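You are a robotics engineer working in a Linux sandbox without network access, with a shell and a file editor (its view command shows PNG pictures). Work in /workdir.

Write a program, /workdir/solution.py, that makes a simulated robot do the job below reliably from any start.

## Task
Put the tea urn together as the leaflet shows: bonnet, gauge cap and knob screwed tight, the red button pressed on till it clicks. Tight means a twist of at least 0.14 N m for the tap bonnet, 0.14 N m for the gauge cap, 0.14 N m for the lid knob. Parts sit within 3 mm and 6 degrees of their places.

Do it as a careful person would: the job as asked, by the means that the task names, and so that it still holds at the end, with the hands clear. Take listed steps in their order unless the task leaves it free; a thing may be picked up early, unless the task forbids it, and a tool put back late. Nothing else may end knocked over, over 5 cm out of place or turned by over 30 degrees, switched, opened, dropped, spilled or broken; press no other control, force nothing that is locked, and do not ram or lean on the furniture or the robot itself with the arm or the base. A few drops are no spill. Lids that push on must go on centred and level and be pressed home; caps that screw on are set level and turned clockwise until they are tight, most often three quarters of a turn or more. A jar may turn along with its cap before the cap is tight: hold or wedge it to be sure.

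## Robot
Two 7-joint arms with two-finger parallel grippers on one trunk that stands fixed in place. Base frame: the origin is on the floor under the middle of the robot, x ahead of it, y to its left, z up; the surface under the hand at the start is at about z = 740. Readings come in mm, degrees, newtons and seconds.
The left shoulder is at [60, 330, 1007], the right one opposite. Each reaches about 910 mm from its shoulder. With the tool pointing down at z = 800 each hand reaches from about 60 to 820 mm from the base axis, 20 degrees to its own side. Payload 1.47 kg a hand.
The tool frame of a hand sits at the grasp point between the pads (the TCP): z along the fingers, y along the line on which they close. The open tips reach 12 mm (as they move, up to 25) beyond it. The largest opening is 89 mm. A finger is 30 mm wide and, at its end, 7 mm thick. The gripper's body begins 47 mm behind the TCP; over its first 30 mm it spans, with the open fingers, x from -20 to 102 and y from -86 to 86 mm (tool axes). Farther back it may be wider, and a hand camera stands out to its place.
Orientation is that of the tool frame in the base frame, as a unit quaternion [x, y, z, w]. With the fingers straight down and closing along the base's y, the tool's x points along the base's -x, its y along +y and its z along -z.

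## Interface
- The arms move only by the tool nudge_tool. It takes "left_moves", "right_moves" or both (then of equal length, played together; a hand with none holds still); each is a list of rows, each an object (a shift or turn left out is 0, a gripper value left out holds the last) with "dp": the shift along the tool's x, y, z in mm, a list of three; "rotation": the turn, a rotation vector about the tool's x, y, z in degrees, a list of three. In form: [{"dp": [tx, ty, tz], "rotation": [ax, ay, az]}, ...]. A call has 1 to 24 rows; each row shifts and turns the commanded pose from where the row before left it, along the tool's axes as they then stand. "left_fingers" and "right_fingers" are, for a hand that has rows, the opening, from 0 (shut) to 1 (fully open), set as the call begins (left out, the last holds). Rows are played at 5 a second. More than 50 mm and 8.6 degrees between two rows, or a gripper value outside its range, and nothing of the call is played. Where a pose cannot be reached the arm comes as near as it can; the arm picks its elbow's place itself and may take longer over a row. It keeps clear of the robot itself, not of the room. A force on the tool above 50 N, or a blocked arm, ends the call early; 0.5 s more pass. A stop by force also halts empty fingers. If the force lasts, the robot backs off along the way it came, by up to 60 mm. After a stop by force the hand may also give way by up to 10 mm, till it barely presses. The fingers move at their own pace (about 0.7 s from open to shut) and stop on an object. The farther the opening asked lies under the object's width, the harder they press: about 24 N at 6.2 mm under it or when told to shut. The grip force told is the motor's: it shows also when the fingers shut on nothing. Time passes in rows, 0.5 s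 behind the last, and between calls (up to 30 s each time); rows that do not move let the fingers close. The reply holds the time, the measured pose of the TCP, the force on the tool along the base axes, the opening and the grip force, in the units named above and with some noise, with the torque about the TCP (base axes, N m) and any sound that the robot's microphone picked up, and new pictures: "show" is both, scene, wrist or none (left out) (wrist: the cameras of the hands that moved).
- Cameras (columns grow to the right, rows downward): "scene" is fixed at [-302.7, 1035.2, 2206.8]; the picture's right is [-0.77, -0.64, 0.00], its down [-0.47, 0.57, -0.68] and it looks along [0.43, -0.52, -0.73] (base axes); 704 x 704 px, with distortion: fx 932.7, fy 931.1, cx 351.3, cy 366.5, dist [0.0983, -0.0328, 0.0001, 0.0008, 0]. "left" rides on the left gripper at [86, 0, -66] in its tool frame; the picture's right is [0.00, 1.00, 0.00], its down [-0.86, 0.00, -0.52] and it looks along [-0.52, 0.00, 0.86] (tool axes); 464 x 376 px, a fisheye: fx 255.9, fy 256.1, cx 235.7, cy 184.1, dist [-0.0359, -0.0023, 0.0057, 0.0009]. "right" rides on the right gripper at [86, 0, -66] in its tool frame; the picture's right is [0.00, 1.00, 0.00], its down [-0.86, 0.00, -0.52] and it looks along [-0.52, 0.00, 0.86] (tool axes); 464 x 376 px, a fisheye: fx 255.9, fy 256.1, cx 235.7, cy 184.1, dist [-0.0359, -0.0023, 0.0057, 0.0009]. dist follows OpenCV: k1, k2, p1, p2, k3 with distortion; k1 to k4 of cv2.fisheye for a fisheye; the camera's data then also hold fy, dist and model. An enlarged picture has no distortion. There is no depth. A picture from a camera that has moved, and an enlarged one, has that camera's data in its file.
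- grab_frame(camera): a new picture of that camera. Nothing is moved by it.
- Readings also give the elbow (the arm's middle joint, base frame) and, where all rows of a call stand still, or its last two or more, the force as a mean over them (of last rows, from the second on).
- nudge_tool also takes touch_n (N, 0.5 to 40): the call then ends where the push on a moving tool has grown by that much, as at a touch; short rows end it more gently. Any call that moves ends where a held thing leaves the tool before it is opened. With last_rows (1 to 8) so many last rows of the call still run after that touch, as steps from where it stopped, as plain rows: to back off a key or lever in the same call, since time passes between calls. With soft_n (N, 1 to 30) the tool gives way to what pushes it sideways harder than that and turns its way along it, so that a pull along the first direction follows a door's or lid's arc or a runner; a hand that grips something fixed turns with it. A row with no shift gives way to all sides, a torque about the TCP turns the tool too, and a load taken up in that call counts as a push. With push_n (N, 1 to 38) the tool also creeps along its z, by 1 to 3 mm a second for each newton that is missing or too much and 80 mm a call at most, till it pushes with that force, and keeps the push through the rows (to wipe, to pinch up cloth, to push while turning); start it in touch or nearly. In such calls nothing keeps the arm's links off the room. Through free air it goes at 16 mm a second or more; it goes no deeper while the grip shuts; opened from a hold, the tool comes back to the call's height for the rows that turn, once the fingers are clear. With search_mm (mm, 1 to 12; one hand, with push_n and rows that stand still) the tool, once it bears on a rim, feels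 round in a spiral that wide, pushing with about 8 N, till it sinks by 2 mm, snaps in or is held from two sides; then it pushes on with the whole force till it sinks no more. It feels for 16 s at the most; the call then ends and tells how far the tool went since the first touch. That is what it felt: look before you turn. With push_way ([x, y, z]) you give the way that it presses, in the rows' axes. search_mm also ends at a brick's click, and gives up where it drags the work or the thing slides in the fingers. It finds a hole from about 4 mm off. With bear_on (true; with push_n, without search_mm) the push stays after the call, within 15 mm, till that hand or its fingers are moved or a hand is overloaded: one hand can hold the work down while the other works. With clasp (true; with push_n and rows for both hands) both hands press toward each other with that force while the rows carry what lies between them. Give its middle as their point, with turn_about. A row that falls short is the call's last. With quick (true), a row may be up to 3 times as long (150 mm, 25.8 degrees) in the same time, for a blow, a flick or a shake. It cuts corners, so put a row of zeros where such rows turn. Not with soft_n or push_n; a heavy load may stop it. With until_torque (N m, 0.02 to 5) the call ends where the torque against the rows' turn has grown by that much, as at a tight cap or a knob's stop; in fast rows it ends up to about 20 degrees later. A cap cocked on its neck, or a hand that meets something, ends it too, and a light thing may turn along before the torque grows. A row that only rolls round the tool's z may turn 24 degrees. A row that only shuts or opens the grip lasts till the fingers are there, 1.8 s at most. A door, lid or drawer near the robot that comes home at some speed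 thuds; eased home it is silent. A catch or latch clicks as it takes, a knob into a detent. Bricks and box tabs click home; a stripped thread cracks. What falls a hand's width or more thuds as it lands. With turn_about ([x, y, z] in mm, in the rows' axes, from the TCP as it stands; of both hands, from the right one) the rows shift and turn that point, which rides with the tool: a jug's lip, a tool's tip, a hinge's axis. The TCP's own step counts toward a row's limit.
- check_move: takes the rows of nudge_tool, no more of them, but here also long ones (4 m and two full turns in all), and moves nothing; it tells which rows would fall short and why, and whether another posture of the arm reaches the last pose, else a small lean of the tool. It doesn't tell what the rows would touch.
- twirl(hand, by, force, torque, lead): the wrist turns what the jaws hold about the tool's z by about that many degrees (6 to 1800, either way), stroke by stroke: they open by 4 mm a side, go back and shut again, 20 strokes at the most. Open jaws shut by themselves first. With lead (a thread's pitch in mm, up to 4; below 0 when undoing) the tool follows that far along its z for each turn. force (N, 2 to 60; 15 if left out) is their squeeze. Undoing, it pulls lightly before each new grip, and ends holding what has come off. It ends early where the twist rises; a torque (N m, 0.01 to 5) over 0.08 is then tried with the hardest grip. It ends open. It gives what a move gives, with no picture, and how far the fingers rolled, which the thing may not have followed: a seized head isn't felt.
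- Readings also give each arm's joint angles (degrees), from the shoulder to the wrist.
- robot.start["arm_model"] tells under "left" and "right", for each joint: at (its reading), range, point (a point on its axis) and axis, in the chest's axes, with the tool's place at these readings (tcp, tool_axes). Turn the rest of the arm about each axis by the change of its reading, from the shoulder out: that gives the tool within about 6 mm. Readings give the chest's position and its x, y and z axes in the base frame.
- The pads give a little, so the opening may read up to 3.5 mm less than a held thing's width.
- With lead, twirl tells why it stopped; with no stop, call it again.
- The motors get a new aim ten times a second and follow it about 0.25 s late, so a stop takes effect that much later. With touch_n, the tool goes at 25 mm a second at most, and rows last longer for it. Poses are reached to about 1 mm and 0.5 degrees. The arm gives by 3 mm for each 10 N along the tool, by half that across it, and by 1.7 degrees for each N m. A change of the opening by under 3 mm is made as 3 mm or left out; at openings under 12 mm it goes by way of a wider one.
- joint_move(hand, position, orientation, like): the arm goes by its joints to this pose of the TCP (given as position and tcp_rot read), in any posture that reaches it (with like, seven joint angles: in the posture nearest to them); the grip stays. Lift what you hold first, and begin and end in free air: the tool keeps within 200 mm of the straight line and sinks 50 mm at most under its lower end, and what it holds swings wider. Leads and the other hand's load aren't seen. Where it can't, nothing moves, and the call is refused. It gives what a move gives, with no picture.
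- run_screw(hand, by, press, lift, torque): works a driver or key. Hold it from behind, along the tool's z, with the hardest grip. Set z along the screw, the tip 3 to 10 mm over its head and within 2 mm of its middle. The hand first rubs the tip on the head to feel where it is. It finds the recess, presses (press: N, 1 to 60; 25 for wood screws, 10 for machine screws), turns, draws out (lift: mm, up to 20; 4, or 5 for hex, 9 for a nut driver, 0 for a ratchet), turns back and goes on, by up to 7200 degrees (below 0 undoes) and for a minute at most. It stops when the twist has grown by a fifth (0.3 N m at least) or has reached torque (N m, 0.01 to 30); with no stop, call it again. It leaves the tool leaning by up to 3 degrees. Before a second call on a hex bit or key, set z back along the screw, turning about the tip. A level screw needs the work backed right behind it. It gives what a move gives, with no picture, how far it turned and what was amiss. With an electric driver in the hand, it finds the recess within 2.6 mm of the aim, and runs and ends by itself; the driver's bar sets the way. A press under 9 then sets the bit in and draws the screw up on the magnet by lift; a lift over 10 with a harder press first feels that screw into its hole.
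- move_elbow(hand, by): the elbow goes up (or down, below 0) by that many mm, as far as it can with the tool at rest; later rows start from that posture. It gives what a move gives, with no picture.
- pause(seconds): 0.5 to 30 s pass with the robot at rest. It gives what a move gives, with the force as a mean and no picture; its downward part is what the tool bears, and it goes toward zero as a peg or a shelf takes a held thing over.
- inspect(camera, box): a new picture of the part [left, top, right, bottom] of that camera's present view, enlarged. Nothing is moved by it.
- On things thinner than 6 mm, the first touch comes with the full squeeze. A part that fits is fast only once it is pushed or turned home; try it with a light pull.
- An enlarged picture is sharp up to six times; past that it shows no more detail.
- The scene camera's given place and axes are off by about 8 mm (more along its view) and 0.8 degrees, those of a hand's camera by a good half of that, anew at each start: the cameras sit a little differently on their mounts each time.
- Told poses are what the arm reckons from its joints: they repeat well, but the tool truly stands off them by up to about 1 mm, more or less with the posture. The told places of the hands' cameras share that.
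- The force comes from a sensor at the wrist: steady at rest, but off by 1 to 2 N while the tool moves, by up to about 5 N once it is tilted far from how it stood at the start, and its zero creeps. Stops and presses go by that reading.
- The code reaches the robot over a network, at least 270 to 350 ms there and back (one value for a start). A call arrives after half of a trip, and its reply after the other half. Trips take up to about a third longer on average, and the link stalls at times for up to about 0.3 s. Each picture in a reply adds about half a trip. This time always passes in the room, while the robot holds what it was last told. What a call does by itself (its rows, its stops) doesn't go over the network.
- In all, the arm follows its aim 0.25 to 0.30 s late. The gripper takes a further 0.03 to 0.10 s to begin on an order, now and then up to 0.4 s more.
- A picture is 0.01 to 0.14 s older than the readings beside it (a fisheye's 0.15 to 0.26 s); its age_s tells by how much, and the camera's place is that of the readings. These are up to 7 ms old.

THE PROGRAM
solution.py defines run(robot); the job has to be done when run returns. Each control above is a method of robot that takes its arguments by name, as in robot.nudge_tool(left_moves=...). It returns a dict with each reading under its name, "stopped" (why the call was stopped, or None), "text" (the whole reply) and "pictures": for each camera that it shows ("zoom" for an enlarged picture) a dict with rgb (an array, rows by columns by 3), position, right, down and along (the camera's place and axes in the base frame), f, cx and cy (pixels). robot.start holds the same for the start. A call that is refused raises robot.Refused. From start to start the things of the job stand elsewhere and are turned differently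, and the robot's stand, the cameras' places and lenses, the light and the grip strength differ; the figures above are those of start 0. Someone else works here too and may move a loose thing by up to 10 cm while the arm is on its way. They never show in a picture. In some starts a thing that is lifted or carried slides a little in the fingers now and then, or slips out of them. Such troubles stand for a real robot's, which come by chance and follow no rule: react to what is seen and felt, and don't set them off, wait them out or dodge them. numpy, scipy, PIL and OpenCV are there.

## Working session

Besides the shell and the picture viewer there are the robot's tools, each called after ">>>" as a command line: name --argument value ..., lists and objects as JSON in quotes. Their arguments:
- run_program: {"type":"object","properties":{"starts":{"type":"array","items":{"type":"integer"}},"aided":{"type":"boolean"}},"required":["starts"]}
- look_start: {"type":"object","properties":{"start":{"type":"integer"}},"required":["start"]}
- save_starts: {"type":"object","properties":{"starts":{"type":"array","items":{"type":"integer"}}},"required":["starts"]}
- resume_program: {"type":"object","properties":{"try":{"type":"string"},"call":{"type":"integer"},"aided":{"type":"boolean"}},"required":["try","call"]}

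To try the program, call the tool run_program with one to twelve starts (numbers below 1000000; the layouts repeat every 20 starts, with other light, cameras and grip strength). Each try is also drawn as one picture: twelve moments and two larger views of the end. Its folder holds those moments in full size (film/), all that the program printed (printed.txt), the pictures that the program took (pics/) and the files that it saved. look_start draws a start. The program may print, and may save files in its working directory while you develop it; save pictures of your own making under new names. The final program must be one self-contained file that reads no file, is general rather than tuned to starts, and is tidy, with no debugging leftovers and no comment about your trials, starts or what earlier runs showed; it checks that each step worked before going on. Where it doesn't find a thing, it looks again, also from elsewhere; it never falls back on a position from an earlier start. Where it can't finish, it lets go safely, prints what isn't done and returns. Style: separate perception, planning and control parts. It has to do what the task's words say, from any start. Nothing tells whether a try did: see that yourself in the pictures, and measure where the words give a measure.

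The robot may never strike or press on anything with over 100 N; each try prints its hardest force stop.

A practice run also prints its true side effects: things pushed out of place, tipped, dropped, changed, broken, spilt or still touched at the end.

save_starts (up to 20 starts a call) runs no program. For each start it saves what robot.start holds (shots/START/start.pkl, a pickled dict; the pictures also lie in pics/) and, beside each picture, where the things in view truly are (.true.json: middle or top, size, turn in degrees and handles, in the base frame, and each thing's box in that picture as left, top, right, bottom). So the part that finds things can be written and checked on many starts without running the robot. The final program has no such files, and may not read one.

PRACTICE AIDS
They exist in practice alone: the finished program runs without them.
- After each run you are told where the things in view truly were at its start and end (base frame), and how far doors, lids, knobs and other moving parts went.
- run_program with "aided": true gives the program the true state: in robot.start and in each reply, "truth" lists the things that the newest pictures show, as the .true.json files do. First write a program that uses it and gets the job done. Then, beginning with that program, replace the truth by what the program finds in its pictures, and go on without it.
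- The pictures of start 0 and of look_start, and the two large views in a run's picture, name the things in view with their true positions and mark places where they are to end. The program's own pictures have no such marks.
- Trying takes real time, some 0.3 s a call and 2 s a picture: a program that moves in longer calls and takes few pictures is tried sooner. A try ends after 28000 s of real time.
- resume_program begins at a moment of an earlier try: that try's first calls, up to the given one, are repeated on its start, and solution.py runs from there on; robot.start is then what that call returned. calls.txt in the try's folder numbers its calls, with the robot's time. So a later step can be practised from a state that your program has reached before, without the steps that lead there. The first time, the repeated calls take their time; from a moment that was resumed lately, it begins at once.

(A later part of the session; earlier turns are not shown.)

>>> run_program --starts '[20,21,22,23,24,25,26,27,28,29,30,31]' --aided true

```text
start 20: the program ran to its end; ended at 1772 s after 943 calls; force stops 0; side effects: none; picture: runs/031_start20/film.png
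truly, at the start (base frame, mm): drip pan middle [683.0, 403.0, 750.0], turned 112.0 degrees; drip grid middle [343.0, 351.0, 753.0], turned -9.0 degrees; tap plunger middle [479.0, 464.0, 763.0], turned -73.0 degrees; tap spring middle [573.0, -245.0, 746.0], turned 177.0 degrees; gauge tube middle [694.0, -327.0, 822.0], turned -84.0 degrees; pump stem middle [431.0, 355.0, 801.0], turned -149.0 degrees; leaf basket middle [645.0, 268.0, 762.0], turned 28.0 degrees; white filter disc middle [344.0, 230.0, 756.0], turned 2.0 degrees; water spreader middle [485.0, 243.0, 748.0], turned -90.0 degrees; sealing ring middle [425.0, -421.0, 745.0], turned -96.0 degrees; urn lid middle [413.0, -193.0, 759.0], turned -15.0 degrees; tap bonnet middle [302.0, -5.0, 748.0], turned 59.0 degrees; red tap button middle [712.0, 115.0, 747.0], turned 52.0 degrees; gauge cap middle [747.0, -434.0, 754.0], turned -143.0 degrees; lid knob middle [603.0, -192.0, 751.0], turned -129.0 degrees; tea urn middle [510.0, 32.0, 868.0], turned -90.0 degrees
truly, at the end (base frame, mm): drip pan middle [683.0, 403.0, 750.0], turned 112.0 degrees; drip grid middle [343.0, 351.0, 753.0], turned -9.0 degrees; gauge tube middle [694.0, -327.0, 822.0], turned -84.0 degrees; pump stem middle [560.0, 50.0, 911.0], turned -114.0 degrees; leaf basket middle [651.0, 270.0, 762.0], turned 30.0 degrees; white filter disc middle [344.0, 230.0, 756.0], turned 2.0 degrees; water spreader middle [485.0, 243.0, 748.0], turned -90.0 degrees; sealing ring middle [425.0, -421.0, 745.0], turned -96.0 degrees; urn lid middle [413.0, -193.0, 759.0], turned -15.0 degrees; tap bonnet middle [420.0, 50.0, 890.0], turned 154.0 degrees; red tap button middle [420.0, 51.0, 906.0], turned -5.0 degrees; gauge cap middle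 [747.0, -434.0, 754.0], turned -143.0 degrees; lid knob middle [603.0, -192.0, 751.0], turned -129.0 degrees; empty tier middle [485.0, -610.0, 765.0], turned -90.0 degrees
plunger h58 r403; spring h46 r296; bonnet h46 r264; button h49 r163 (the fingers don't hold the r) (the left hand can't reach it); stem h190 r188

start 21: the program ran to its end; ended at 1665 s after 839 calls; force stops 0; side effects: none; picture: runs/031_start21/film.png
truly, at the start (base frame, mm): drip pan middle [708.0, 409.0, 750.0], turned -175.0 degrees; drip grid middle [528.0, 411.0, 753.0], turned 29.0 degrees; tap plunger middle [419.0, 355.0, 763.0], turned -136.0 degrees; tap spring middle [695.0, -381.0, 746.0], turned 123.0 degrees; gauge tube middle [821.0, -487.0, 822.0], turned -72.0 degrees; pump stem middle [696.0, 209.0, 801.0], turned 16.0 degrees; leaf basket middle [578.0, 107.0, 762.0], turned 89.0 degrees; white filter disc middle [579.0, 292.0, 756.0], turned 165.0 degrees; water spreader middle [418.0, 168.0, 748.0], turned 88.0 degrees; sealing ring middle [461.0, -520.0, 745.0], turned 73.0 degrees; urn lid middle [504.0, -319.0, 759.0], turned -178.0 degrees; tap bonnet middle [629.0, -296.0, 748.0], turned 48.0 degrees; red tap button middle [362.0, -262.0, 747.0], turned 75.0 degrees; gauge cap middle [650.0, -536.0, 754.0], turned 151.0 degrees; lid knob middle [386.0, -201.0, 751.0], turned 89.0 degrees; tea urn middle [560.0, -68.0, 868.0], turned -90.0 degrees
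truly, at the end (base frame, mm): drip pan middle [471.0, -51.0, 756.0], turned -90.0 degrees; drip grid middle [471.0, -51.0, 763.0], turned 90.0 degrees; tap plunger middle [419.0, 355.0, 763.0], turned -136.0 degrees; tap spring middle [695.0, -381.0, 746.0], turned 123.0 degrees; gauge tube middle [821.0, -487.0, 822.0], turned -72.0 degrees; pump stem middle [610.0, -50.0, 911.0], turned 89.0 degrees; leaf basket middle [609.0, -49.0, 927.0], turned 145.0 degrees; white filter disc middle [610.0, -49.0, 925.0], turned -104.0 degrees; water spreader middle [417.0, 168.0, 748.0], turned 88.0 degrees; sealing ring middle [461.0, -520.0, 745.0], turned 73.0 degrees; urn lid middle [504.0, -319.0, 759.0], turned -178.0 degrees; tap bonnet middle [629.0, -296.0, 748.0], turned 48.0 degrees; red tap button middle [362.0, -262.0, 747.0], turned 75.0 degrees; gauge cap middle [650.0, -536.0, 754.0], turned 151.0 degrees; lid knob middle [386.0, -201.0, 751.0], turned 89.0 degrees
pan h60 r469; grid h55 r468; stem h280 r279; basket h195 r161; disc h67 r309

start 22: the program ran to its end; ended at 1485 s after 738 calls; force stops 0; side effects: none; picture: runs/031_start22/film.png
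truly, at the start (base frame, mm): drip pan middle [607.0, 538.0, 750.0], turned 130.0 degrees; drip grid middle [403.0, 474.0, 753.0], turned -46.0 degrees; tap plunger middle [397.0, 183.0, 763.0], turned -159.0 degrees; tap spring middle [641.0, -375.0, 746.0], turned -115.0 degrees; gauge tube middle [598.0, -318.0, 822.0], turned -91.0 degrees; pump stem middle [680.0, 417.0, 801.0], turned -99.0 degrees; leaf basket middle [641.0, 238.0, 762.0], turned -178.0 degrees; white filter disc middle [560.0, 405.0, 756.0], turned -48.0 degrees; water spreader middle [502.0, 247.0, 748.0], turned -78.0 degrees; sealing ring middle [431.0, -402.0, 745.0], turned -30.0 degrees; urn lid middle [514.0, -181.0, 759.0], turned -83.0 degrees; tap bonnet middle [382.0, -213.0, 748.0], turned -21.0 degrees; red tap button middle [322.0, -167.0, 747.0], turned 167.0 degrees; gauge cap middle [708.0, -461.0, 754.0], turned -164.0 degrees; lid knob middle [643.0, -116.0, 751.0], turned -158.0 degrees; tea urn middle [510.0, 32.0, 868.0], turned -90.0 degrees
truly, at the end (base frame, mm): drip pan middle [421.0, 51.0, 756.0], turned 90.0 degrees; drip grid middle [421.0, 50.0, 763.0], turned -90.0 degrees; gauge tube middle [598.0, -318.0, 822.0], turned -91.0 degrees; pump stem middle [680.0, 417.0, 801.0], turned -99.0 degrees; leaf basket middle [642.0, 237.0, 762.0], turned -179.0 degrees; white filter disc middle [560.0, 406.0, 756.0], turned -48.0 degrees; water spreader middle [503.0, 246.0, 748.0], turned -78.0 degrees; sealing ring middle [431.0, -402.0, 745.0], turned -30.0 degrees; urn lid middle [514.0, -181.0, 759.0], turned -83.0 degrees; red tap button middle [419.0, 51.0, 906.0], turned -51.0 degrees; gauge cap middle [708.0, -461.0, 754.0], turned -164.0 degrees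; empty tier middle [485.0, -610.0, 765.0], turned -90.0 degrees
plunger h118 r210; spring h136 r422; bonnet h193 r180; grid h133 r281

start 23: the program ran to its end; ended at 2042 s after 925 calls; force stops 0; side effects: none; picture: runs/031_start23/film.png
truly, at the start (base frame, mm): drip pan middle [376.0, 411.0, 750.0], turned 70.0 degrees; drip grid middle [365.0, 41.0, 753.0], turned -93.0 degrees; tap plunger middle [467.0, 24.0, 763.0], turned 117.0 degrees; gauge tube middle [676.0, -486.0, 822.0], turned -102.0 degrees; pump stem middle [703.0, -201.0, 801.0], turned -23.0 degrees; leaf basket middle [613.0, 71.0, 762.0], turned -94.0 degrees; white filter disc middle [415.0, 253.0, 756.0], turned 86.0 degrees; water spreader middle [566.0, 247.0, 748.0], turned 71.0 degrees; sealing ring middle [449.0, -558.0, 745.0], turned -92.0 degrees; urn lid middle [475.0, -340.0, 759.0], turned -86.0 degrees; tap bonnet middle [352.0, -345.0, 748.0], turned 128.0 degrees; red tap button middle [630.0, -415.0, 747.0], turned 96.0 degrees; gauge cap middle [674.0, -333.0, 754.0], turned 124.0 degrees; lid knob middle [734.0, -609.0, 751.0], turned -111.0 degrees; tea urn middle [510.0, -118.0, 868.0], turned -90.0 degrees
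truly, at the end (base frame, mm): drip pan middle [376.0, 411.0, 750.0], turned 70.0 degrees; drip grid middle [365.0, 41.0, 753.0], turned -93.0 degrees; tap spring middle [618.0, -162.0, 753.0], turned 119.0 degrees; gauge tube middle [676.0, -486.0, 822.0], turned -102.0 degrees; pump stem middle [560.0, -99.0, 911.0], turned 20.0 degrees; leaf basket middle [559.0, -99.0, 927.0], turned -90.0 degrees; white filter disc middle [560.0, -99.0, 925.0], turned 42.0 degrees; water spreader middle [483.0, -25.0, 800.0], turned 63.0 degrees; sealing ring middle [449.0, -558.0, 745.0], turned -92.0 degrees; urn lid middle [475.0, -340.0, 759.0], turned -86.0 degrees; tap bonnet middle [352.0, -345.0, 748.0], turned 128.0 degrees; red tap button middle [630.0, -415.0, 747.0], turned 96.0 degrees; gauge cap middle [672.0, -333.0, 754.0], turned 123.0 degrees; lid knob middle [734.0, -609.0, 751.0], turned -111.0 degrees; red tin lid middle [495.0, 689.0, 746.0], turned -90.0 degrees
stem h132 r176; basket h66 r180; spreader h282 r63 FAIL the water spreader is not to be seen on ; spring h187 r210 (no hand can take the tap spr) (no hand can take the tap spr) (no hand can take the tap spr) FAIL clock

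start 24: the program ran to its end; ended at 1835 s after 955 calls; force stops 0; side effects: urn button is still touched; picture: runs/031_start24/film.png
truly, at the start (base frame, mm): drip pan middle [535.0, 420.0, 750.0], turned -94.0 degrees; drip grid middle [535.0, 511.0, 753.0], turned -51.0 degrees; tap plunger middle [245.0, 148.0, 763.0], turned -160.0 degrees; tap spring middle [508.0, -418.0, 746.0], turned 137.0 degrees; gauge tube middle [564.0, -474.0, 822.0], turned -94.0 degrees; pump stem middle [606.0, 285.0, 801.0], turned 154.0 degrees; leaf basket middle [525.0, 175.0, 762.0], turned -90.0 degrees; white filter disc middle [390.0, 423.0, 756.0], turned 134.0 degrees; water spreader middle [337.0, 193.0, 748.0], turned -82.0 degrees; sealing ring middle [335.0, -485.0, 745.0], turned -96.0 degrees; urn lid middle [420.0, -282.0, 759.0], turned -93.0 degrees; tap bonnet middle [246.0, -288.0, 748.0], turned -18.0 degrees; red tap button middle [542.0, -295.0, 747.0], turned 149.0 degrees; gauge cap middle [667.0, -303.0, 754.0], turned -156.0 degrees; lid knob middle [591.0, -177.0, 751.0], turned -97.0 degrees; tea urn middle [410.0, -18.0, 868.0], turned -90.0 degrees
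truly, at the end (base frame, mm): drip pan middle [321.0, -1.0, 756.0], turned -90.0 degrees; drip grid middle [320.0, -1.0, 763.0], turned 90.0 degrees; tap plunger middle [320.0, 0.0, 885.0], turned 90.0 degrees; gauge tube middle [564.0, -474.0, 822.0], turned -94.0 degrees; pump stem middle [606.0, 285.0, 801.0], turned 154.0 degrees; leaf basket middle [525.0, 175.0, 762.0], turned -90.0 degrees; white filter disc middle [390.0, 423.0, 756.0], turned 134.0 degrees; water spreader middle [337.0, 193.0, 748.0], turned -82.0 degrees; sealing ring middle [335.0, -485.0, 745.0], turned -96.0 degrees; urn lid middle [369.0, -306.0, 759.0], turned -93.0 degrees; tap bonnet middle [320.0, 0.0, 890.0], turned -154.0 degrees; gauge cap middle [667.0, -303.0, 754.0], turned -156.0 degrees; lid knob middle [591.0, -177.0, 751.0], turned -97.0 degrees; empty tier middle [385.0, -660.0, 765.0], turned -90.0 degrees; green chutney pot middle [483.0, -565.0, 753.0], turned -90.0 degrees; red pickle pot middle [557.0, -565.0, 753.0], turned -90.0 degrees
pan h60 r207; grid h60 r211; spring h72 r228; bonnet h60 r249; button h182 r253 (the right arm was stopped: s) (the left arm was stopped: st) (the fingers don't hold the r) FAIL the red tap button is not to be seen on

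start 25: the program ran to its end; ended at 1528 s after 765 calls; force stops 0; side effects: none; picture: runs/031_start25/film.png
truly, at the start (base frame, mm): drip pan middle [553.0, 449.0, 750.0], turned -17.0 degrees; drip grid middle [448.0, 489.0, 753.0], turned -117.0 degrees; tap plunger middle [602.0, 306.0, 763.0], turned 150.0 degrees; tap spring middle [241.0, -65.0, 746.0], turned 102.0 degrees; gauge tube middle [556.0, -339.0, 822.0], turned -117.0 degrees; pump stem middle [440.0, 375.0, 801.0], turned -138.0 degrees; leaf basket middle [533.0, 212.0, 762.0], turned -95.0 degrees; white filter disc middle [295.0, 397.0, 756.0], turned 35.0 degrees; water spreader middle [372.0, 218.0, 748.0], turned -85.0 degrees; sealing ring middle [293.0, -420.0, 745.0], turned 92.0 degrees; urn lid middle [352.0, -212.0, 759.0], turned -68.0 degrees; tap bonnet middle [722.0, -72.0, 748.0], turned 29.0 degrees; red tap button middle [607.0, 106.0, 747.0], turned -15.0 degrees; gauge cap middle [479.0, -371.0, 754.0], turned -128.0 degrees; lid knob middle [428.0, -429.0, 751.0], turned 5.0 degrees; tea urn middle [410.0, 32.0, 868.0], turned -90.0 degrees
truly, at the end (base frame, mm): drip pan middle [321.0, 50.0, 756.0], turned 90.0 degrees; drip grid middle [321.0, 51.0, 763.0], turned 90.0 degrees; tap plunger middle [602.0, 306.0, 763.0], turned 150.0 degrees; tap spring middle [241.0, -65.0, 746.0], turned 102.0 degrees; gauge tube middle [460.0, -60.0, 933.0], turned -71.0 degrees; pump stem middle [460.0, 50.0, 911.0], turned -130.0 degrees; leaf basket middle [523.0, 191.0, 765.0], turned 46.0 degrees; white filter disc middle [295.0, 397.0, 756.0], turned 35.0 degrees; water spreader middle [372.0, 218.0, 748.0], turned -85.0 degrees;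 sealing ring middle [293.0, -420.0, 745.0], turned 92.0 degrees; urn lid middle [352.0, -212.0, 759.0], turned -68.0 degrees; red tap button middle [607.0, 106.0, 747.0], turned -15.0 degrees; gauge cap middle [479.0, -371.0, 754.0], turned -128.0 degrees; lid knob middle [428.0, -429.0, 751.0], turned 5.0 degrees; empty tier middle [385.0, -610.0, 765.0], turned -90.0 degrees; green chutney pot middle [483.0, -515.0, 753.0], turned -90.0 degrees
pan h277 r115; grid h59 r440; stem h162 r202; basket h293 r90 (the fingers didn't get down ) (the fingers didn't get down ) (the leaf basket is not where) (the fingers didn't get down ) (the fingers didn't get down ) (the fingers didn't get down ) FAIL the leaf basket could not be fitted; tube h45 r401

start 26: the program ran to its end; ended at 1614 s after 912 calls; force stops 0; side effects: urn lid was dropped, not set down; urn stem was dropped, not set down; urn spreader was dropped, not set down; urn basket was dropped, not set down; picture: runs/031_start26/film.png
truly, at the start (base frame, mm): drip pan middle [561.0, 425.0, 750.0], turned 25.0 degrees; drip grid middle [448.0, 396.0, 753.0], turned -86.0 degrees; tap plunger middle [497.0, 225.0, 763.0], turned 141.0 degrees; tap spring middle [629.0, -70.0, 746.0], turned 115.0 degrees; gauge tube middle [718.0, -414.0, 822.0], turned -66.0 degrees; pump stem middle [590.0, 277.0, 801.0], turned -35.0 degrees; leaf basket middle [572.0, 119.0, 762.0], turned -88.0 degrees; white filter disc middle [352.0, 276.0, 756.0], turned -63.0 degrees; water spreader middle [421.0, 129.0, 748.0], turned -91.0 degrees; sealing ring middle [452.0, -497.0, 745.0], turned 90.0 degrees; urn lid middle [458.0, -306.0, 759.0], turned -79.0 degrees; tap bonnet middle [284.0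, -169.0, 748.0], turned 143.0 degrees; red tap button middle [614.0, -373.0, 747.0], turned 162.0 degrees; gauge cap middle [325.0, -345.0, 754.0], turned 176.0 degrees; lid knob middle [630.0, -500.0, 751.0], turned 107.0 degrees; tea urn middle [460.0, -68.0, 868.0], turned -90.0 degrees
truly, at the end (base frame, mm): drip pan middle [561.0, 425.0, 750.0], turned 25.0 degrees; drip grid middle [448.0, 396.0, 753.0], turned -86.0 degrees; tap plunger middle [370.0, -50.0, 885.0], turned 134.0 degrees; tap spring middle [629.0, -70.0, 746.0], turned 115.0 degrees; gauge tube middle [718.0, -414.0, 822.0], turned -66.0 degrees; urn lid middle [509.0, -48.0, 1002.0], turned -39.0 degrees; tap bonnet middle [284.0, -169.0, 748.0], turned 143.0 degrees; red tap button middle [615.0, -373.0, 747.0], turned 162.0 degrees; gauge cap middle [325.0, -345.0, 754.0], turned 176.0 degrees; lid knob middle [509.0, -48.0, 1027.0], turned 161.0 degrees; empty tier middle [435.0, -710.0, 765.0], turned -90.0 degrees; green chutney pot middle [533.0, -615.0, 753.0], turned -90.0 degrees; red tin lid middle [445.0, 739.0, 746.0], turned -90.0 degrees
stem h158 r336; basket h144 r180; disc h63 r332; spreader h140 r199; ring h122 r316; lid h280 r208; knob h78 r413; plunger h44 r276

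start 27: the program ran to its end; ended at 1547 s after 822 calls; force stops 0; side effects: none; picture: runs/031_start27/film.png
truly, at the start (base frame, mm): drip pan middle [315.0, 408.0, 750.0], turned 162.0 degrees; drip grid middle [313.0, 253.0, 753.0], turned -5.0 degrees; tap plunger middle [228.0, 104.0, 763.0], turned -159.0 degrees; tap spring middle [201.0, -162.0, 746.0], turned 90.0 degrees; gauge tube middle [673.0, -446.0, 822.0], turned -84.0 degrees; pump stem middle [544.0, 324.0, 801.0], turned -176.0 degrees; leaf basket middle [671.0, -103.0, 762.0], turned -13.0 degrees; white filter disc middle [417.0, 321.0, 756.0], turned -90.0 degrees; water spreader middle [456.0, 132.0, 748.0], turned 23.0 degrees; sealing ring middle [325.0, -507.0, 745.0], turned 169.0 degrees; urn lid middle [340.0, -290.0, 759.0], turned -98.0 degrees; tap bonnet middle [286.0, 80.0, 748.0], turned 136.0 degrees; red tap button middle [588.0, -230.0, 747.0], turned -7.0 degrees; gauge cap middle [541.0, -209.0, 754.0], turned -114.0 degrees; lid knob middle [550.0, -321.0, 751.0], turned 72.0 degrees; tea urn middle [410.0, -68.0, 868.0], turned -90.0 degrees
truly, at the end (base frame, mm): drip pan middle [321.0, -50.0, 756.0], turned -90.0 degrees; drip grid middle [320.0, -50.0, 763.0], turned -90.0 degrees; tap plunger middle [228.0, 104.0, 763.0], turned -159.0 degrees; tap spring middle [201.0, -162.0, 746.0], turned 90.0 degrees; gauge tube middle [673.0, -446.0, 822.0], turned -84.0 degrees; urn lid middle [459.0, -50.0, 1002.0], turned -73.0 degrees; tap bonnet middle [280.0, 87.0, 748.0], turned 124.0 degrees; red tap button middle [588.0, -230.0, 747.0], turned -7.0 degrees; gauge cap middle [541.0, -209.0, 754.0], turned -114.0 degrees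; lid knob middle [459.0, -50.0, 1027.0], turned 119.0 degrees; empty tier middle [385.0, -710.0, 765.0], turned -90.0 degrees; green chutney pot middle [483.0, -615.0, 753.0], turned -90.0 degrees; red tin lid middle [395.0, 739.0, 746.0], turned -90.0 degrees
grid h117 r171; stem h295 r120; spreader h103 r183; ring h61 r444; knob h50 r286

start 28: the program ran to its end; ended at 1523 s after 836 calls; force stops 0; side effects: urn spreader on the floor; picture: runs/031_start28/film.png
truly, at the start (base frame, mm): drip pan middle [614.0, 453.0, 750.0], turned 1.0 degrees; drip grid middle [412.0, 581.0, 753.0], turned -108.0 degrees; tap plunger middle [268.0, 227.0, 763.0], turned 1.0 degrees; tap spring middle [227.0, 35.0, 746.0], turned -55.0 degrees; gauge tube middle [564.0, -198.0, 822.0], turned -82.0 degrees; pump stem middle [607.0, 48.0, 801.0], turned -16.0 degrees; leaf basket middle [411.0, 263.0, 762.0], turned -84.0 degrees; white filter disc middle [325.0, 430.0, 756.0], turned -143.0 degrees; water spreader middle [504.0, 410.0, 748.0], turned 81.0 degrees; sealing ring middle [302.0, -369.0, 745.0], turned 5.0 degrees; urn lid middle [366.0, -139.0, 759.0], turned -85.0 degrees; tap bonnet middle [487.0, -114.0, 748.0], turned 93.0 degrees; red tap button middle [246.0, -147.0, 747.0], turned 138.0 degrees; gauge cap middle [632.0, -356.0, 754.0], turned -77.0 degrees; lid knob middle [508.0, -341.0, 751.0], turned -108.0 degrees; tea urn middle [410.0, 82.0, 868.0], turned -90.0 degrees
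truly, at the end (base frame, mm): drip pan middle [614.0, 453.0, 750.0], turned 1.0 degrees; drip grid middle [412.0, 581.0, 753.0], turned -108.0 degrees; tap plunger middle [319.0, 100.0, 885.0], turned 85.0 degrees; tap spring middle [227.0, 35.0, 746.0], turned -55.0 degrees; pump stem middle [461.0, 100.0, 911.0], turned -23.0 degrees; leaf basket middle [461.0, 100.0, 927.0], turned -106.0 degrees; white filter disc middle [461.0, 100.0, 925.0], turned 167.0 degrees; sealing ring middle [302.0, -369.0, 745.0], turned 5.0 degrees; urn lid middle [366.0, -139.0, 759.0], turned -85.0 degrees; tap bonnet middle [487.0, -114.0, 748.0], turned 93.0 degrees; red tap button middle [246.0, -147.0, 747.0], turned 138.0 degrees; gauge cap middle [460.0, -10.0, 1008.0], turned -36.0 degrees; lid knob middle [508.0, -341.0, 751.0], turned -108.0 degrees; empty tier middle [385.0, -560.0, 765.0], turned -90.0 degrees; green chutney pot middle [483.0, -465.0, 753.0], turned -90.0 degrees; chapati tier middle [390.0, -725.0, 765.0], turned -90.0 degrees
cap h47 r489; stem h78 r157; basket h274 r149; disc h286 r98; spreader h288 r74 FAIL the water spreader is not to be seen on ; plunger h180 r146

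start 29: the program ran to its end; ended at 1579 s after 811 calls; force stops 0; side effects: none; picture: runs/031_start29/film.png
truly, at the start (base frame, mm): drip pan middle [566.0, 450.0, 750.0], turned -86.0 degrees; drip grid middle [256.0, 266.0, 753.0], turned 160.0 degrees; tap plunger middle [275.0, 176.0, 763.0], turned -60.0 degrees; tap spring middle [518.0, -217.0, 746.0], turned 147.0 degrees; gauge tube middle [581.0, -417.0, 822.0], turned -98.0 degrees; pump stem middle [369.0, 497.0, 801.0], turned -99.0 degrees; leaf basket middle [589.0, 234.0, 762.0], turned -94.0 degrees; white filter disc middle [437.0, 345.0, 756.0], turned 154.0 degrees; water spreader middle [399.0, 176.0, 748.0], turned -94.0 degrees; sealing ring middle [339.0, -479.0, 745.0], turned -10.0 degrees; urn lid middle [365.0, -243.0, 759.0], turned -62.0 degrees; tap bonnet middle [236.0, 117.0, 748.0], turned 74.0 degrees; red tap button middle [643.0, -32.0, 747.0], turned 64.0 degrees; gauge cap middle [630.0, -495.0, 754.0], turned 140.0 degrees; lid knob middle [697.0, -222.0, 751.0], turned -154.0 degrees; tea urn middle [410.0, -18.0, 868.0], turned -90.0 degrees
truly, at the end (base frame, mm): drip pan middle [321.0, 1.0, 756.0], turned -90.0 degrees; drip grid middle [321.0, 0.0, 763.0], turned -90.0 degrees; tap plunger middle [275.0, 176.0, 763.0], turned -60.0 degrees; tap spring middle [518.0, -217.0, 746.0], turned 147.0 degrees; gauge tube middle [581.0, -417.0, 822.0], turned -98.0 degrees; pump stem middle [460.0, 0.0, 911.0], turned 156.0 degrees; leaf basket middle [460.0, 0.0, 927.0], turned -125.0 degrees; white filter disc middle [461.0, 0.0, 925.0], turned 113.0 degrees; water spreader middle [399.0, 176.0, 748.0], turned -94.0 degrees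; sealing ring middle [339.0, -479.0, 745.0], turned -10.0 degrees; urn lid middle [365.0, -243.0, 759.0], turned -62.0 degrees; tap bonnet middle [236.0, 117.0, 748.0], turned 74.0 degrees; red tap button middle [643.0, -32.0, 747.0], turned 64.0 degrees; gauge cap middle [630.0, -495.0, 754.0], turned 140.0 degrees; lid knob middle [697.0, -222.0, 751.0], turned -154.0 degrees; empty tier middle [385.0, -660.0, 765.0], turned -90.0 degrees
pan (the fingers don't hold the d) (the drip pan is not where it) h60 r417; grid h78 r190; stem h266 r135; basket h279 r160; disc h65 r331

start 30: the program ran to its end; ended at 1494 s after 791 calls; force stops 0; side effects: urn spreader was dropped, not set down; urn stem was dropped, not set down; urn basket was dropped, not set down; picture: runs/031_start30/film.png
truly, at the start (base frame, mm): drip pan middle [532.0, 567.0, 750.0], turned 132.0 degrees; drip grid middle [389.0, 539.0, 753.0], turned 89.0 degrees; tap plunger middle [359.0, 458.0, 763.0], turned -97.0 degrees; tap spring middle [636.0, 74.0, 746.0], turned 123.0 degrees; gauge tube middle [648.0, -274.0, 822.0], turned -95.0 degrees; pump stem middle [612.0, 426.0, 801.0], turned -84.0 degrees; leaf basket middle [573.0, 284.0, 762.0], turned 7.0 degrees; white filter disc middle [265.0, 358.0, 756.0], turned 156.0 degrees; water spreader middle [410.0, 314.0, 748.0], turned -89.0 degrees; sealing ring middle [345.0, -372.0, 745.0], turned -88.0 degrees; urn lid middle [377.0, -142.0, 759.0], turned -80.0 degrees; tap bonnet middle [232.0, 113.0, 748.0], turned 138.0 degrees; red tap button middle [514.0, -271.0, 747.0], turned -27.0 degrees; gauge cap middle [670.0, -143.0, 754.0], turned 170.0 degrees; lid knob middle [703.0, -347.0, 751.0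], turned -149.0 degrees; tea urn middle [410.0, 82.0, 868.0], turned -90.0 degrees
truly, at the end (base frame, mm): drip pan middle [532.0, 567.0, 750.0], turned 132.0 degrees; drip grid middle [389.0, 539.0, 753.0], turned 89.0 degrees; tap plunger middle [359.0, 458.0, 763.0], turned -97.0 degrees; tap spring middle [636.0, 74.0, 746.0], turned 123.0 degrees; gauge tube middle [460.0, -10.0, 933.0], turned -64.0 degrees; sealing ring middle [460.0, 98.0, 978.0], turned -54.0 degrees; urn lid middle [459.0, 100.0, 1002.0], turned -66.0 degrees; tap bonnet middle [232.0, 113.0, 748.0], turned 138.0 degrees; red tap button middle [514.0, -271.0, 747.0], turned -27.0 degrees; gauge cap middle [670.0, -143.0, 754.0], turned 170.0 degrees; lid knob middle [459.0, 100.0, 1027.0], turned 170.0 degrees; empty tier middle [385.0, -560.0, 765.0], turned -90.0 degrees; green chutney pot middle [483.0, -465.0, 753.0], turned -90.0 degrees; chapati tier middle [390.0, -725.0, 765.0], turned -90.0 degrees; curry tier middle [540.0, -585.0, 765.0], turned -90.0 degrees; red pickle pot middle [557.0, -465.0, 753.0], turned -90.0 degrees
stem h290 r88; basket h236 r186; disc h292 r124; spreader h236 r192; ring h293 r194; lid h90 r256; knob h60 r279

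start 31: the program ran to its end; ended at 1592 s after 822 calls; force stops 0; side effects: none; picture: runs/031_start31/film.png
truly, at the start (base frame, mm): drip pan middle [650.0, 348.0, 750.0], turned 56.0 degrees; drip grid middle [495.0, 234.0, 753.0], turned -164.0 degrees; tap plunger middle [638.0, -132.0, 763.0], turned -17.0 degrees; tap spring middle [524.0, -494.0, 746.0], turned 39.0 degrees; gauge tube middle [608.0, -481.0, 822.0], turned -91.0 degrees; pump stem middle [507.0, 413.0, 801.0], turned 178.0 degrees; leaf basket middle [633.0, 186.0, 762.0], turned -163.0 degrees; white filter disc middle [323.0, 307.0, 756.0], turned 176.0 degrees; water spreader middle [458.0, 119.0, 748.0], turned -90.0 degrees; sealing ring middle [378.0, -516.0, 745.0], turned 45.0 degrees; urn lid middle [481.0, -279.0, 759.0], turned -95.0 degrees; tap bonnet middle [359.0, -239.0, 748.0], turned -173.0 degrees; red tap button middle [662.0, -328.0, 747.0], turned 44.0 degrees; gauge cap middle [655.0, -219.0, 754.0], turned 87.0 degrees; lid knob middle [741.0, -403.0, 751.0], turned -42.0 degrees; tea urn middle [460.0, -68.0, 868.0], turned -90.0 degrees
truly, at the end (base frame, mm): drip pan middle [371.0, -50.0, 756.0], turned -90.0 degrees; drip grid middle [370.0, -49.0, 763.0], turned -90.0 degrees; gauge tube middle [608.0, -481.0, 822.0], turned -91.0 degrees; pump stem middle [507.0, 413.0, 801.0], turned 178.0 degrees; leaf basket middle [633.0, 186.0, 762.0], turned -163.0 degrees; white filter disc middle [323.0, 307.0, 756.0], turned 176.0 degrees; water spreader middle [458.0, 119.0, 748.0], turned -90.0 degrees; sealing ring middle [378.0, -516.0, 745.0], turned 45.0 degrees; urn lid middle [481.0, -279.0, 759.0], turned -95.0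 degrees; tap bonnet middle [370.0, -50.0, 890.0], turned -3.0 degrees; red tap button middle [370.0, -51.0, 906.0], turned -78.0 degrees; gauge cap middle [655.0, -219.0, 754.0], turned 87.0 degrees; lid knob middle [741.0, -403.0, 751.0], turned -42.0 degrees; empty tier middle [435.0, -710.0, 765.0], turned -90.0 degrees; green chutney pot middle [533.0, -615.0, 753.0], turned -90.0 degrees
plunger h238 r142 (the right hand can't reach i) (the right hand can't reach i) (the right arm was stopped: s); spring h34 r443; button (the right arm was stopped: s); grid h60 r216
```

```bash
cd /workdir; for s in 20 24 31; do echo "== $s"; grep -n -B4 "^TROUBLE.*\(was stopped\|can't reach\)" runs/031_start$s/log.txt | cut -c1-270 | head -60; done
```

```text
== 20
914-#671 1233s nudge l 1  p [358.3 -57.7 854.9] yaw 118.8 f [-0.6  0.7 -1.6] m [-0.19 -0.14  0.02] gap 22.0 28.0 
915-#672 1234s pause l 0 {'seconds': 0.5} p [358.5 -57.7 855. ] yaw 118.8 f [-0.6  0.9 -1.6] m [-0.22 -0.14  0.01] gap 22.0 27.6 
916-#673 1235s nudge l 1  p [357.5 -56.1 853.1] yaw 118.8 f [-0.3  0.5 -1.5] m [-0.17 -0.1   0.02] gap 22.0 27.6 
917-#674 1236s pause l 0 {'seconds': 0.5} p [357.5 -56.1 852.9] yaw 118.8 f [-0.3  0.6 -1.4] m [-0.17 -0.09  0.01] gap 22.0 27.6 
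918:TROUBLE red tap button the left hand can't reach its pose
== 24
1009-   nearest 176
1010-#723 1322s nudge r 1  p [664.8  -7.7 830.4] yaw 110.4 f [-1.  -0.2 -0.8] m [ 0.03 -0.14 -0.03] gap 21.4 20.9 
1011-#724 1325s joint r 0  p [650.2   5.3 829.3] yaw -172.7 f [-0.7  0.2 -0.9] m [-0.05 -0.13 -0.02] gap 21.4 20.8 STOP (right hand): the arm was blocked; the commanded pose is now the measured one
1012-    TEXT ['the right wrist leant on something, up to 18 N']
1013:TROUBLE red tap button the right arm was stopped: stopped (right hand): the arm was blocked; the commanded pose is now the measured one
--
1121-   nearest 171
1122-#819 1479s nudge l 1  p [661.5   5.6 831. ] yaw -70.4 f [-0.4 -0.5 -0.4] m [ 0.06 -0.06  0.02] gap 21.8 21.3 
1123-#820 1482s joint l 0  p [627.7 -64.3 837.7] yaw -145.0 f [-0.5  0.9  0.4] m [-0.11 -0.06  0.04] gap 21.8 21.5 STOP (left hand): the arm was blocked (forearm on something outside); the commanded pose is now
1124-    TEXT ['the left forearm leant on something, up to 47 N', 'hardest press of base, trunk or arm so far: 35 N']
1125:TROUBLE red tap button the left arm was stopped: stopped (left hand): the arm was blocked (forearm on something outside); the commanded pose is now the measured one
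== 31
266-#212 411s nudge r 1  p [ 251.6  131.2 1061.1] yaw 173.4 f [0.2 0.2 0.1] m [ 0.    0.04 -0.05] gap 24.0 0.0 
267-#213 412s pause r 0 {'seconds': 0.5} p [ 251.6  131.2 1061.1] yaw 173.4 f [0.2 0.2 0.1] m [ 0.    0.03 -0.05] gap 24.0 0.1 
268-#214 413s nudge r 1  p [ 251.6  131.2 1061.1] yaw 173.4 f [0.1 0.2 0.1] m [ 0.    0.03 -0.04] gap 24.0 0.1 
269-#215 415s pause r 0 {'seconds': 0.5} p [ 251.6  131.2 1061.1] yaw 173.4 f [0.1 0.1 0.1] m [ 0.    0.03 -0.04] gap 24.0 0.1 
270:TROUBLE tap plunger the right hand can't reach its pose
--
295-#235 445s nudge r 8  p [255.5 134.2 830.2] yaw 171.9 f [0.1 0.3 0.2] m [-0.02  0.06 -0.04] gap 8.0 21.8 
296-#236 446s pause r 0 {'seconds': 0.5} p [255.5 134.2 830.2] yaw 171.9 f [0.1 0.2 0.2] m [-0.02  0.06 -0.04] gap 8.0 21.6 
297-#237 448s nudge r 8  p [255.5 134.2 830.2] yaw 171.9 f [0.2 0.3 0.3] m [-0.02  0.08 -0.05] gap 8.0 22.0 
298-#238 449s pause r 0 {'seconds': 0.5} p [255.5 134.2 830.2] yaw 171.9 f [0.2 0.2 0.2] m [-0.02  0.08 -0.04] gap 8.0 21.8 
299:TROUBLE tap plunger the right hand can't reach its pose
--
349-#278 531s nudge r 5  p [ 248.1  134.3 1014.1] yaw 169.8 f [0.2 0.2 0.2] m [-0.02  0.07 -0.04] gap 20.0 0.1 
350-#279 532s pause r 0 {'seconds': 0.5} p [ 248.1  134.3 1014.1] yaw 169.8 f [0.4 0.3 0.2] m [-0.02  0.08 -0.05] gap 20.0 0.0 
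351-#280 534s joint r 0  p [228.7  64.7 911.6] yaw -175.6 f [-0.3  0.2  0. ] m [ 0.   -0.02  0.01] gap 20.0 0.1 STOP (right hand): the arm was blocked; the commanded pose is now the measured one
352-    TEXT ['the right wrist leant on something, up to 35 N']
353:TROUBLE tap plunger the right arm was stopped: stopped (right hand): the arm was blocked; the commanded pose is now the measured one
--
706-#513 967s joint r 0  p [ 530.7 -330.4  831.1] yaw -145.5 f [ 0.  -0.5 -0.5] m [ 0.08  0.02 -0.01] gap 21.6 21.8 
707-#514 968s joint r 0  p [ 457.6 -302.5  968.6] yaw -122.0 f [-0.1 -0.2 -0.5] m [ 0.03 -0.01 -0.01] gap 21.6 21.8 
708-#515 970s joint r 0  p [ 426.8 -281.7  968.5] yaw -110.8 f [ 0.1 -0.1 -0.2] m [0.03 0.01 0.01] gap 0.0 18.0 STOP (right hand): the held thing left the tool; the commanded pose is now the measured one
709-    TEXT ['heard: thud']
710:TROUBLE red tap button the right arm was stopped: stopped (right hand): the held thing left the tool; the commanded pose is now the measured one
```

```bash
cd /workdir; grep -n "DROPPED red" runs/031_start24/log.txt | cut -c1-200; sed -n 992,1030p runs/031_start24/log.txt | grep -v lying | cut -c1-230; echo ...; sed -n 1106,1135p runs/031_start24/log.txt | grep -v lying| cut -c1-230; grep -h "leant" runs/0[23]*/log.txt | sort | uniq -c | head -20; grep -l "leant" runs/0[23]*/log.txt
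```

```text
752:DROPPED red tap button h 182 r 253 [ 392.46 -243.85  929.53] ([477.0, -138.0, 751.0], 'tilt', 90, 'age', 0)
#708 1298s nudge r 1  p [ 638.7  -19.7 1046.4] yaw 120.1 f [-0.7 -0.4  0.1] m [ 0.04 -0.1  -0.01] gap 88.9 0.0 
#709 1299s joint r 0  p [ 620.4  -18.2 1059.9] yaw 110.2 f [-1.  -0.1 -1. ] m [ 0.03 -0.12 -0.03] gap 88.9 0.0 
#710 1301s nudge r 1 {'right_fingers': 0.37} p [ 620.6  -18.3 1060.8] yaw 110.2 f [-0.8 -0.3 -0.6] m [ 0.04 -0.13 -0.04] gap 33.1 0.1 
#711 1302s nudge r 1  p [ 635.3  -14.6 1035.4] yaw 110.4 f [-1.1  0.   0.7] m [-0.01 -0.15 -0.04] gap 33.1 0.1 
#712 1304s pause r 0 {'seconds': 0.5} p [ 635.1  -14.8 1032. ] yaw 110.2 f [-0.8 -0.1 -0.6] m [ 0.01 -0.12 -0.03] gap 33.1 0.1 
#713 1306s nudge r 1  p [ 650.1  -10.6 1004.2] yaw 110.2 f [-0.9 -0.1 -0.6] m [ 0.02 -0.13 -0.03] gap 33.1 0.1 
#714 1307s nudge r 1  p [664.2  -7.8 974.1] yaw 110.2 f [-1.1 -0.1 -1.8] m [ 0.02 -0.16 -0.04] gap 33.1 0.0 
#715 1308s nudge r 1  p [664.   -8.2 945.7] yaw 110.2 f [-0.5 -0.1 -1.3] m [ 0.02 -0.08 -0.02] gap 33.1 0.1 
#716 1310s nudge r 1  p [664.8  -7.9 917.6] yaw 110.2 f [-1.  -0.1 -0.5] m [ 0.01 -0.14 -0.04] gap 33.1 0.0 
#717 1311s nudge r 1  p [664.8  -7.7 887.9] yaw 110.2 f [-0.9 -0.1 -1. ] m [ 0.01 -0.13 -0.04] gap 33.1 0.1 
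#718 1312s nudge r 1  p [664.5  -8.3 859.8] yaw 110.4 f [-0.9  0.  -0.7] m [-0.01 -0.13 -0.02] gap 33.1 0.0 
#719 1313s nudge r 1  p [664.5  -8.1 829.7] yaw 110.4 f [-0.7 -0.5 -1.1] m [ 0.09 -0.09 -0.04] gap 33.1 0.0 
#720 1318s nudge r 18 {'touch_n': 4.0} p [664.9  -7.8 769.9] yaw 110.2 f [-0.9 -0.2 -0.4] m [ 0.02 -0.14 -0.03] gap 33.1 0.0 
#721 1319s nudge r 1 {'right_fingers': 0.0} p [665.1  -7.8 770.1] yaw 110.4 f [-0.9 -0.3 -0.4] m [ 0.04 -0.14 -0.03] gap 21.4 20.7 
   gap 21.4 20.7 [-0.9 -0.3 -0.4]
#722 1320s nudge r 4  p [664.7  -7.8 830.3] yaw 110.4 f [-1.6 -0.1 -1. ] m [ 0.01 -0.22 -0.05] gap 21.4 21.2 
   carrying ['60/200']
   nearest 176
#723 1322s nudge r 1  p [664.8  -7.7 830.4] yaw 110.4 f [-1.  -0.2 -0.8] m [ 0.03 -0.14 -0.03] gap 21.4 20.9 
#724 1325s joint r 0  p [650.2   5.3 829.3] yaw -172.7 f [-0.7  0.2 -0.9] m [-0.05 -0.13 -0.02] gap 21.4 20.8 STOP (right hand): the arm was blocked; the commanded pose is now the measured one
    TEXT ['the right wrist leant on something, up to 18 N']
TROUBLE red tap button the right arm was stopped: stopped (right hand): the arm was blocked; the commanded pose is now the measured one
   carrying ['60/202']
   nearest 190
#725 1326s nudge r 1  p [649.9   5.3 833.6] yaw -172.9 f [-0.7  0.2 -1.1] m [-0.05 -0.14 -0.02] gap 21.4 20.8 
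#726 1328s joint r 0  p [664.8  -7.6 830.2] yaw 110.4 f [-1.3  0.1 -1.1] m [ 0.   -0.18 -0.04] gap 21.4 21.0 
#727 1329s nudge r 1  p [665.   -7.9 829.9] yaw 110.4 f [-0.9 -0.2 -0.6] m [ 0.03 -0.13 -0.03] gap 21.4 20.3 
#728 1335s nudge r 24 {'touch_n': 4.0} p [665.5  -7.6 769.8] yaw 110.4 f [-0.8 -0.3 -0.1] m [ 0.06 -0.14 -0.03] gap 21.4 21.0 STOP in row 24 (right hand): touch; 's line, as far along as the tool got
#729 1337s nudge r 3 {'touch_n': 4.0} p [665.4  -7.7 769.8] yaw 110.4 f [-1.1 -0.3 -0.2] m [ 0.03 -0.15 -0.03] gap 21.4 20.7 STOP in row 3 (right hand): touch; 's line, as far along as the tool got
   set down [660.06   6.76 750.7 ] stopped in row 3 (right hand): the force on the tool changed by as much as was asked; the commanded pose now lies on the row's line, as far along as the tool got [-1.1 -0.3 -0.2]
#730 1338s nudge r 1 {'right_fingers': 0.29} p [665.4  -7.7 769.8] yaw 110.4 f [-0.9 -0.3 -0.3] m [ 0.04 -0.13 -0.03] gap 26.1 0.1 
#731 1339s nudge r 1 {'right_fingers': 0.38} p [665.4  -7.7 769.8] yaw 110.5 f [-0.9 -0.2 -0.5] m [ 0.04 -0.14 -0.03] gap 33.9 0.1 
#732 1341s nudge r 5  p [665.2  -7.8 829.2] yaw 110.4 f [-1.1 -0.4 -0.6] m [ 0.07 -0.15 -0.04] gap 33.9 0.0 
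#733 1349s nudge r 1  p [665.2  -7.6 857.6] yaw 110.5 f [-1.1 -0.2 -0.4] m [ 0.02 -0.16 -0.03] gap 33.9 0.2 
#734 1350s nudge r 1  p [665.3  -7.4 887.6] yaw 110.5 f [-0.8 -0.4 -0.1] m [ 0.06 -0.12 -0.03] gap 33.9 0.1 
#735 1351s nudge r 1  p [664.7  -7.6 916.1] yaw 110.4 f [-0.9 -0.5 -0.5] m [ 0.07 -0.13 -0.03] gap 33.9 0.1 
#736 1352s nudge r 1  p [665.3  -8.1 945.6] yaw 110.4 f [-1.  -0.4  0. ] m [ 0.05 -0.15 -0.03] gap 33.9 0.1 
#737 1354s nudge r 1  p [664.8  -8.1 973.7] yaw 110.5 f [-1.  -0.7  0. ] m [ 0.1  -0.14 -0.04] gap 33.9 0.1 
#738 1355s nudge r 1  p [ 650.   -11.8 1003.2] yaw 110.5 f [-1.4 -0.6  0.2] m [ 0.08 -0.2  -0.05] gap 33.9 0.1 
...
#806 1459s nudge l 1  p [ 628.5   35.2 1032.5] yaw -70.3 f [-0.2  0.1 -0.6] m [-0.04 -0.02  0.02] gap 32.8 0.1 
#807 1460s nudge l 1  p [ 639.4   24.8 1007.1] yaw -70.4 f [-0.4 -0.2  1. ] m [-0.01 -0.04  0.02] gap 32.8 0.0 
#808 1461s pause l 0 {'seconds': 0.5} p [ 639.    25.4 1003.9] yaw -70.3 f [ 0.  -0.2 -0.3] m [0.   0.01 0.02] gap 32.8 0.0 
#809 1462s nudge l 1  p [649.7  14.8 974.6] yaw -70.3 f [ 0.   0.7 -1.2] m [-0.11  0.    0.02] gap 32.8 0.1 
#810 1464s nudge l 1  p [649.8  15.  946.3] yaw -70.3 f [-0.3 -0.3 -0.8] m [ 0.03 -0.05  0.03] gap 32.8 0.0 
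#811 1465s nudge l 1  p [662.1   5.1 921.8] yaw -70.4 f [0.6 0.1 0.8] m [-0.06  0.1   0.03] gap 32.8 0.1 
#812 1466s pause l 0 {'seconds': 0.5} p [661.5   5.1 918.2] yaw -70.4 f [ 0.   0.  -0.1] m [-0.03  0.01  0.03] gap 32.8 0.0 
#813 1467s nudge l 1  p [661.3   5.6 888.8] yaw -70.3 f [-0.2  0.1 -0.6] m [-0.04 -0.01  0.03] gap 32.8 0.1 
#814 1468s nudge l 1  p [661.1   5.5 860.3] yaw -70.3 f [-0.5 -0.7 -0.4] m [ 0.08 -0.07  0.02] gap 32.8 0.1 
#815 1470s nudge l 1  p [661.    5.5 831.7] yaw -70.3 f [-0.2  0.2 -0.6] m [-0.04 -0.03  0.01] gap 32.8 0.0 
#816 1475s nudge l 18 {'touch_n': 4.0} p [661.5   5.2 771.8] yaw -70.4 f [ 0.   0.3 -0.4] m [-0.06  0.01  0.03] gap 32.8 0.1 
#817 1476s nudge l 1 {'left_fingers': 0.0} p [661.6   5.2 770.7] yaw -70.4 f [-0.1 -0.1 -0.3] m [-0.02 -0.01  0.03] gap 21.8 20.7 
   gap 21.8 20.7 [-0.1 -0.1 -0.3]
#818 1478s nudge l 4  p [661.6   5.6 831.4] yaw -70.4 f [-0.2 -0.3 -0.5] m [ 0.03 -0.03  0.02] gap 21.8 20.8 
   carrying ['60/179', '178/197', '86/200']
   nearest 171
#819 1479s nudge l 1  p [661.5   5.6 831. ] yaw -70.4 f [-0.4 -0.5 -0.4] m [ 0.06 -0.06  0.02] gap 21.8 21.3 
#820 1482s joint l 0  p [627.7 -64.3 837.7] yaw -145.0 f [-0.5  0.9  0.4] m [-0.11 -0.06  0.04] gap 21.8 21.5 STOP (left hand): the arm was blocked (forearm on something outside); the commanded pose is now
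    TEXT ['the left forearm leant on something, up to 47 N', 'hardest press of base, trunk or arm so far: 35 N']
TROUBLE red tap button the left arm was stopped: stopped (left hand): the arm was blocked (forearm on something outside); the commanded pose is now the measured one
   carrying ['114/203']
   nearest 192
#821 1484s nudge l 1  p [638.4 -59.8 864. ] yaw -145.2 f [-0.8 -0.1 -0.7] m [-0.06 -0.09  0.07] gap 21.8 21.0 
    TEXT ['the left forearm leant on something, up to 5 N', 'hardest press of base, trunk or arm so far: 35 N']
#822 1485s pause l 0 {'seconds': 0.5} p [639.9 -58.4 866.4] yaw -145.2 f [-0.6 -0.1  0.8] m [ 0.03 -0.06  0.06] gap 21.8 20.6 
    TEXT ['hardest press of base, trunk or arm so far: 35 N']
#823 1486s nudge l 1  p [640.3 -58.4 895.5] yaw -145.2 f [-0.3  0.1  0.2] m [-0.03 -0.02  0.04] gap 21.8 21.5 
    TEXT ['hardest press of base, trunk or arm so far: 35 N']
#824 1487s nudge l 1  p [639.9 -59.1 924.5] yaw -145.2 f [-0.4  0.2  0.7] m [-0.02 -0.04  0.05] gap 21.8 20.9 
    TEXT ['hardest press of base, trunk or arm so far: 35 N']
      1     TEXT ['the left forearm leant on something, up to 47 N', 'hardest press of base, trunk or arm so far: 35 N']
      1     TEXT ['the left forearm leant on something, up to 5 N', 'hardest press of base, trunk or arm so far: 35 N']
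      1     TEXT ['the right wrist leant on something, up to 18 N']
      1     TEXT ['the right wrist leant on something, up to 35 N']
runs/031_start24/log.txt
runs/031_start31/log.txt
```

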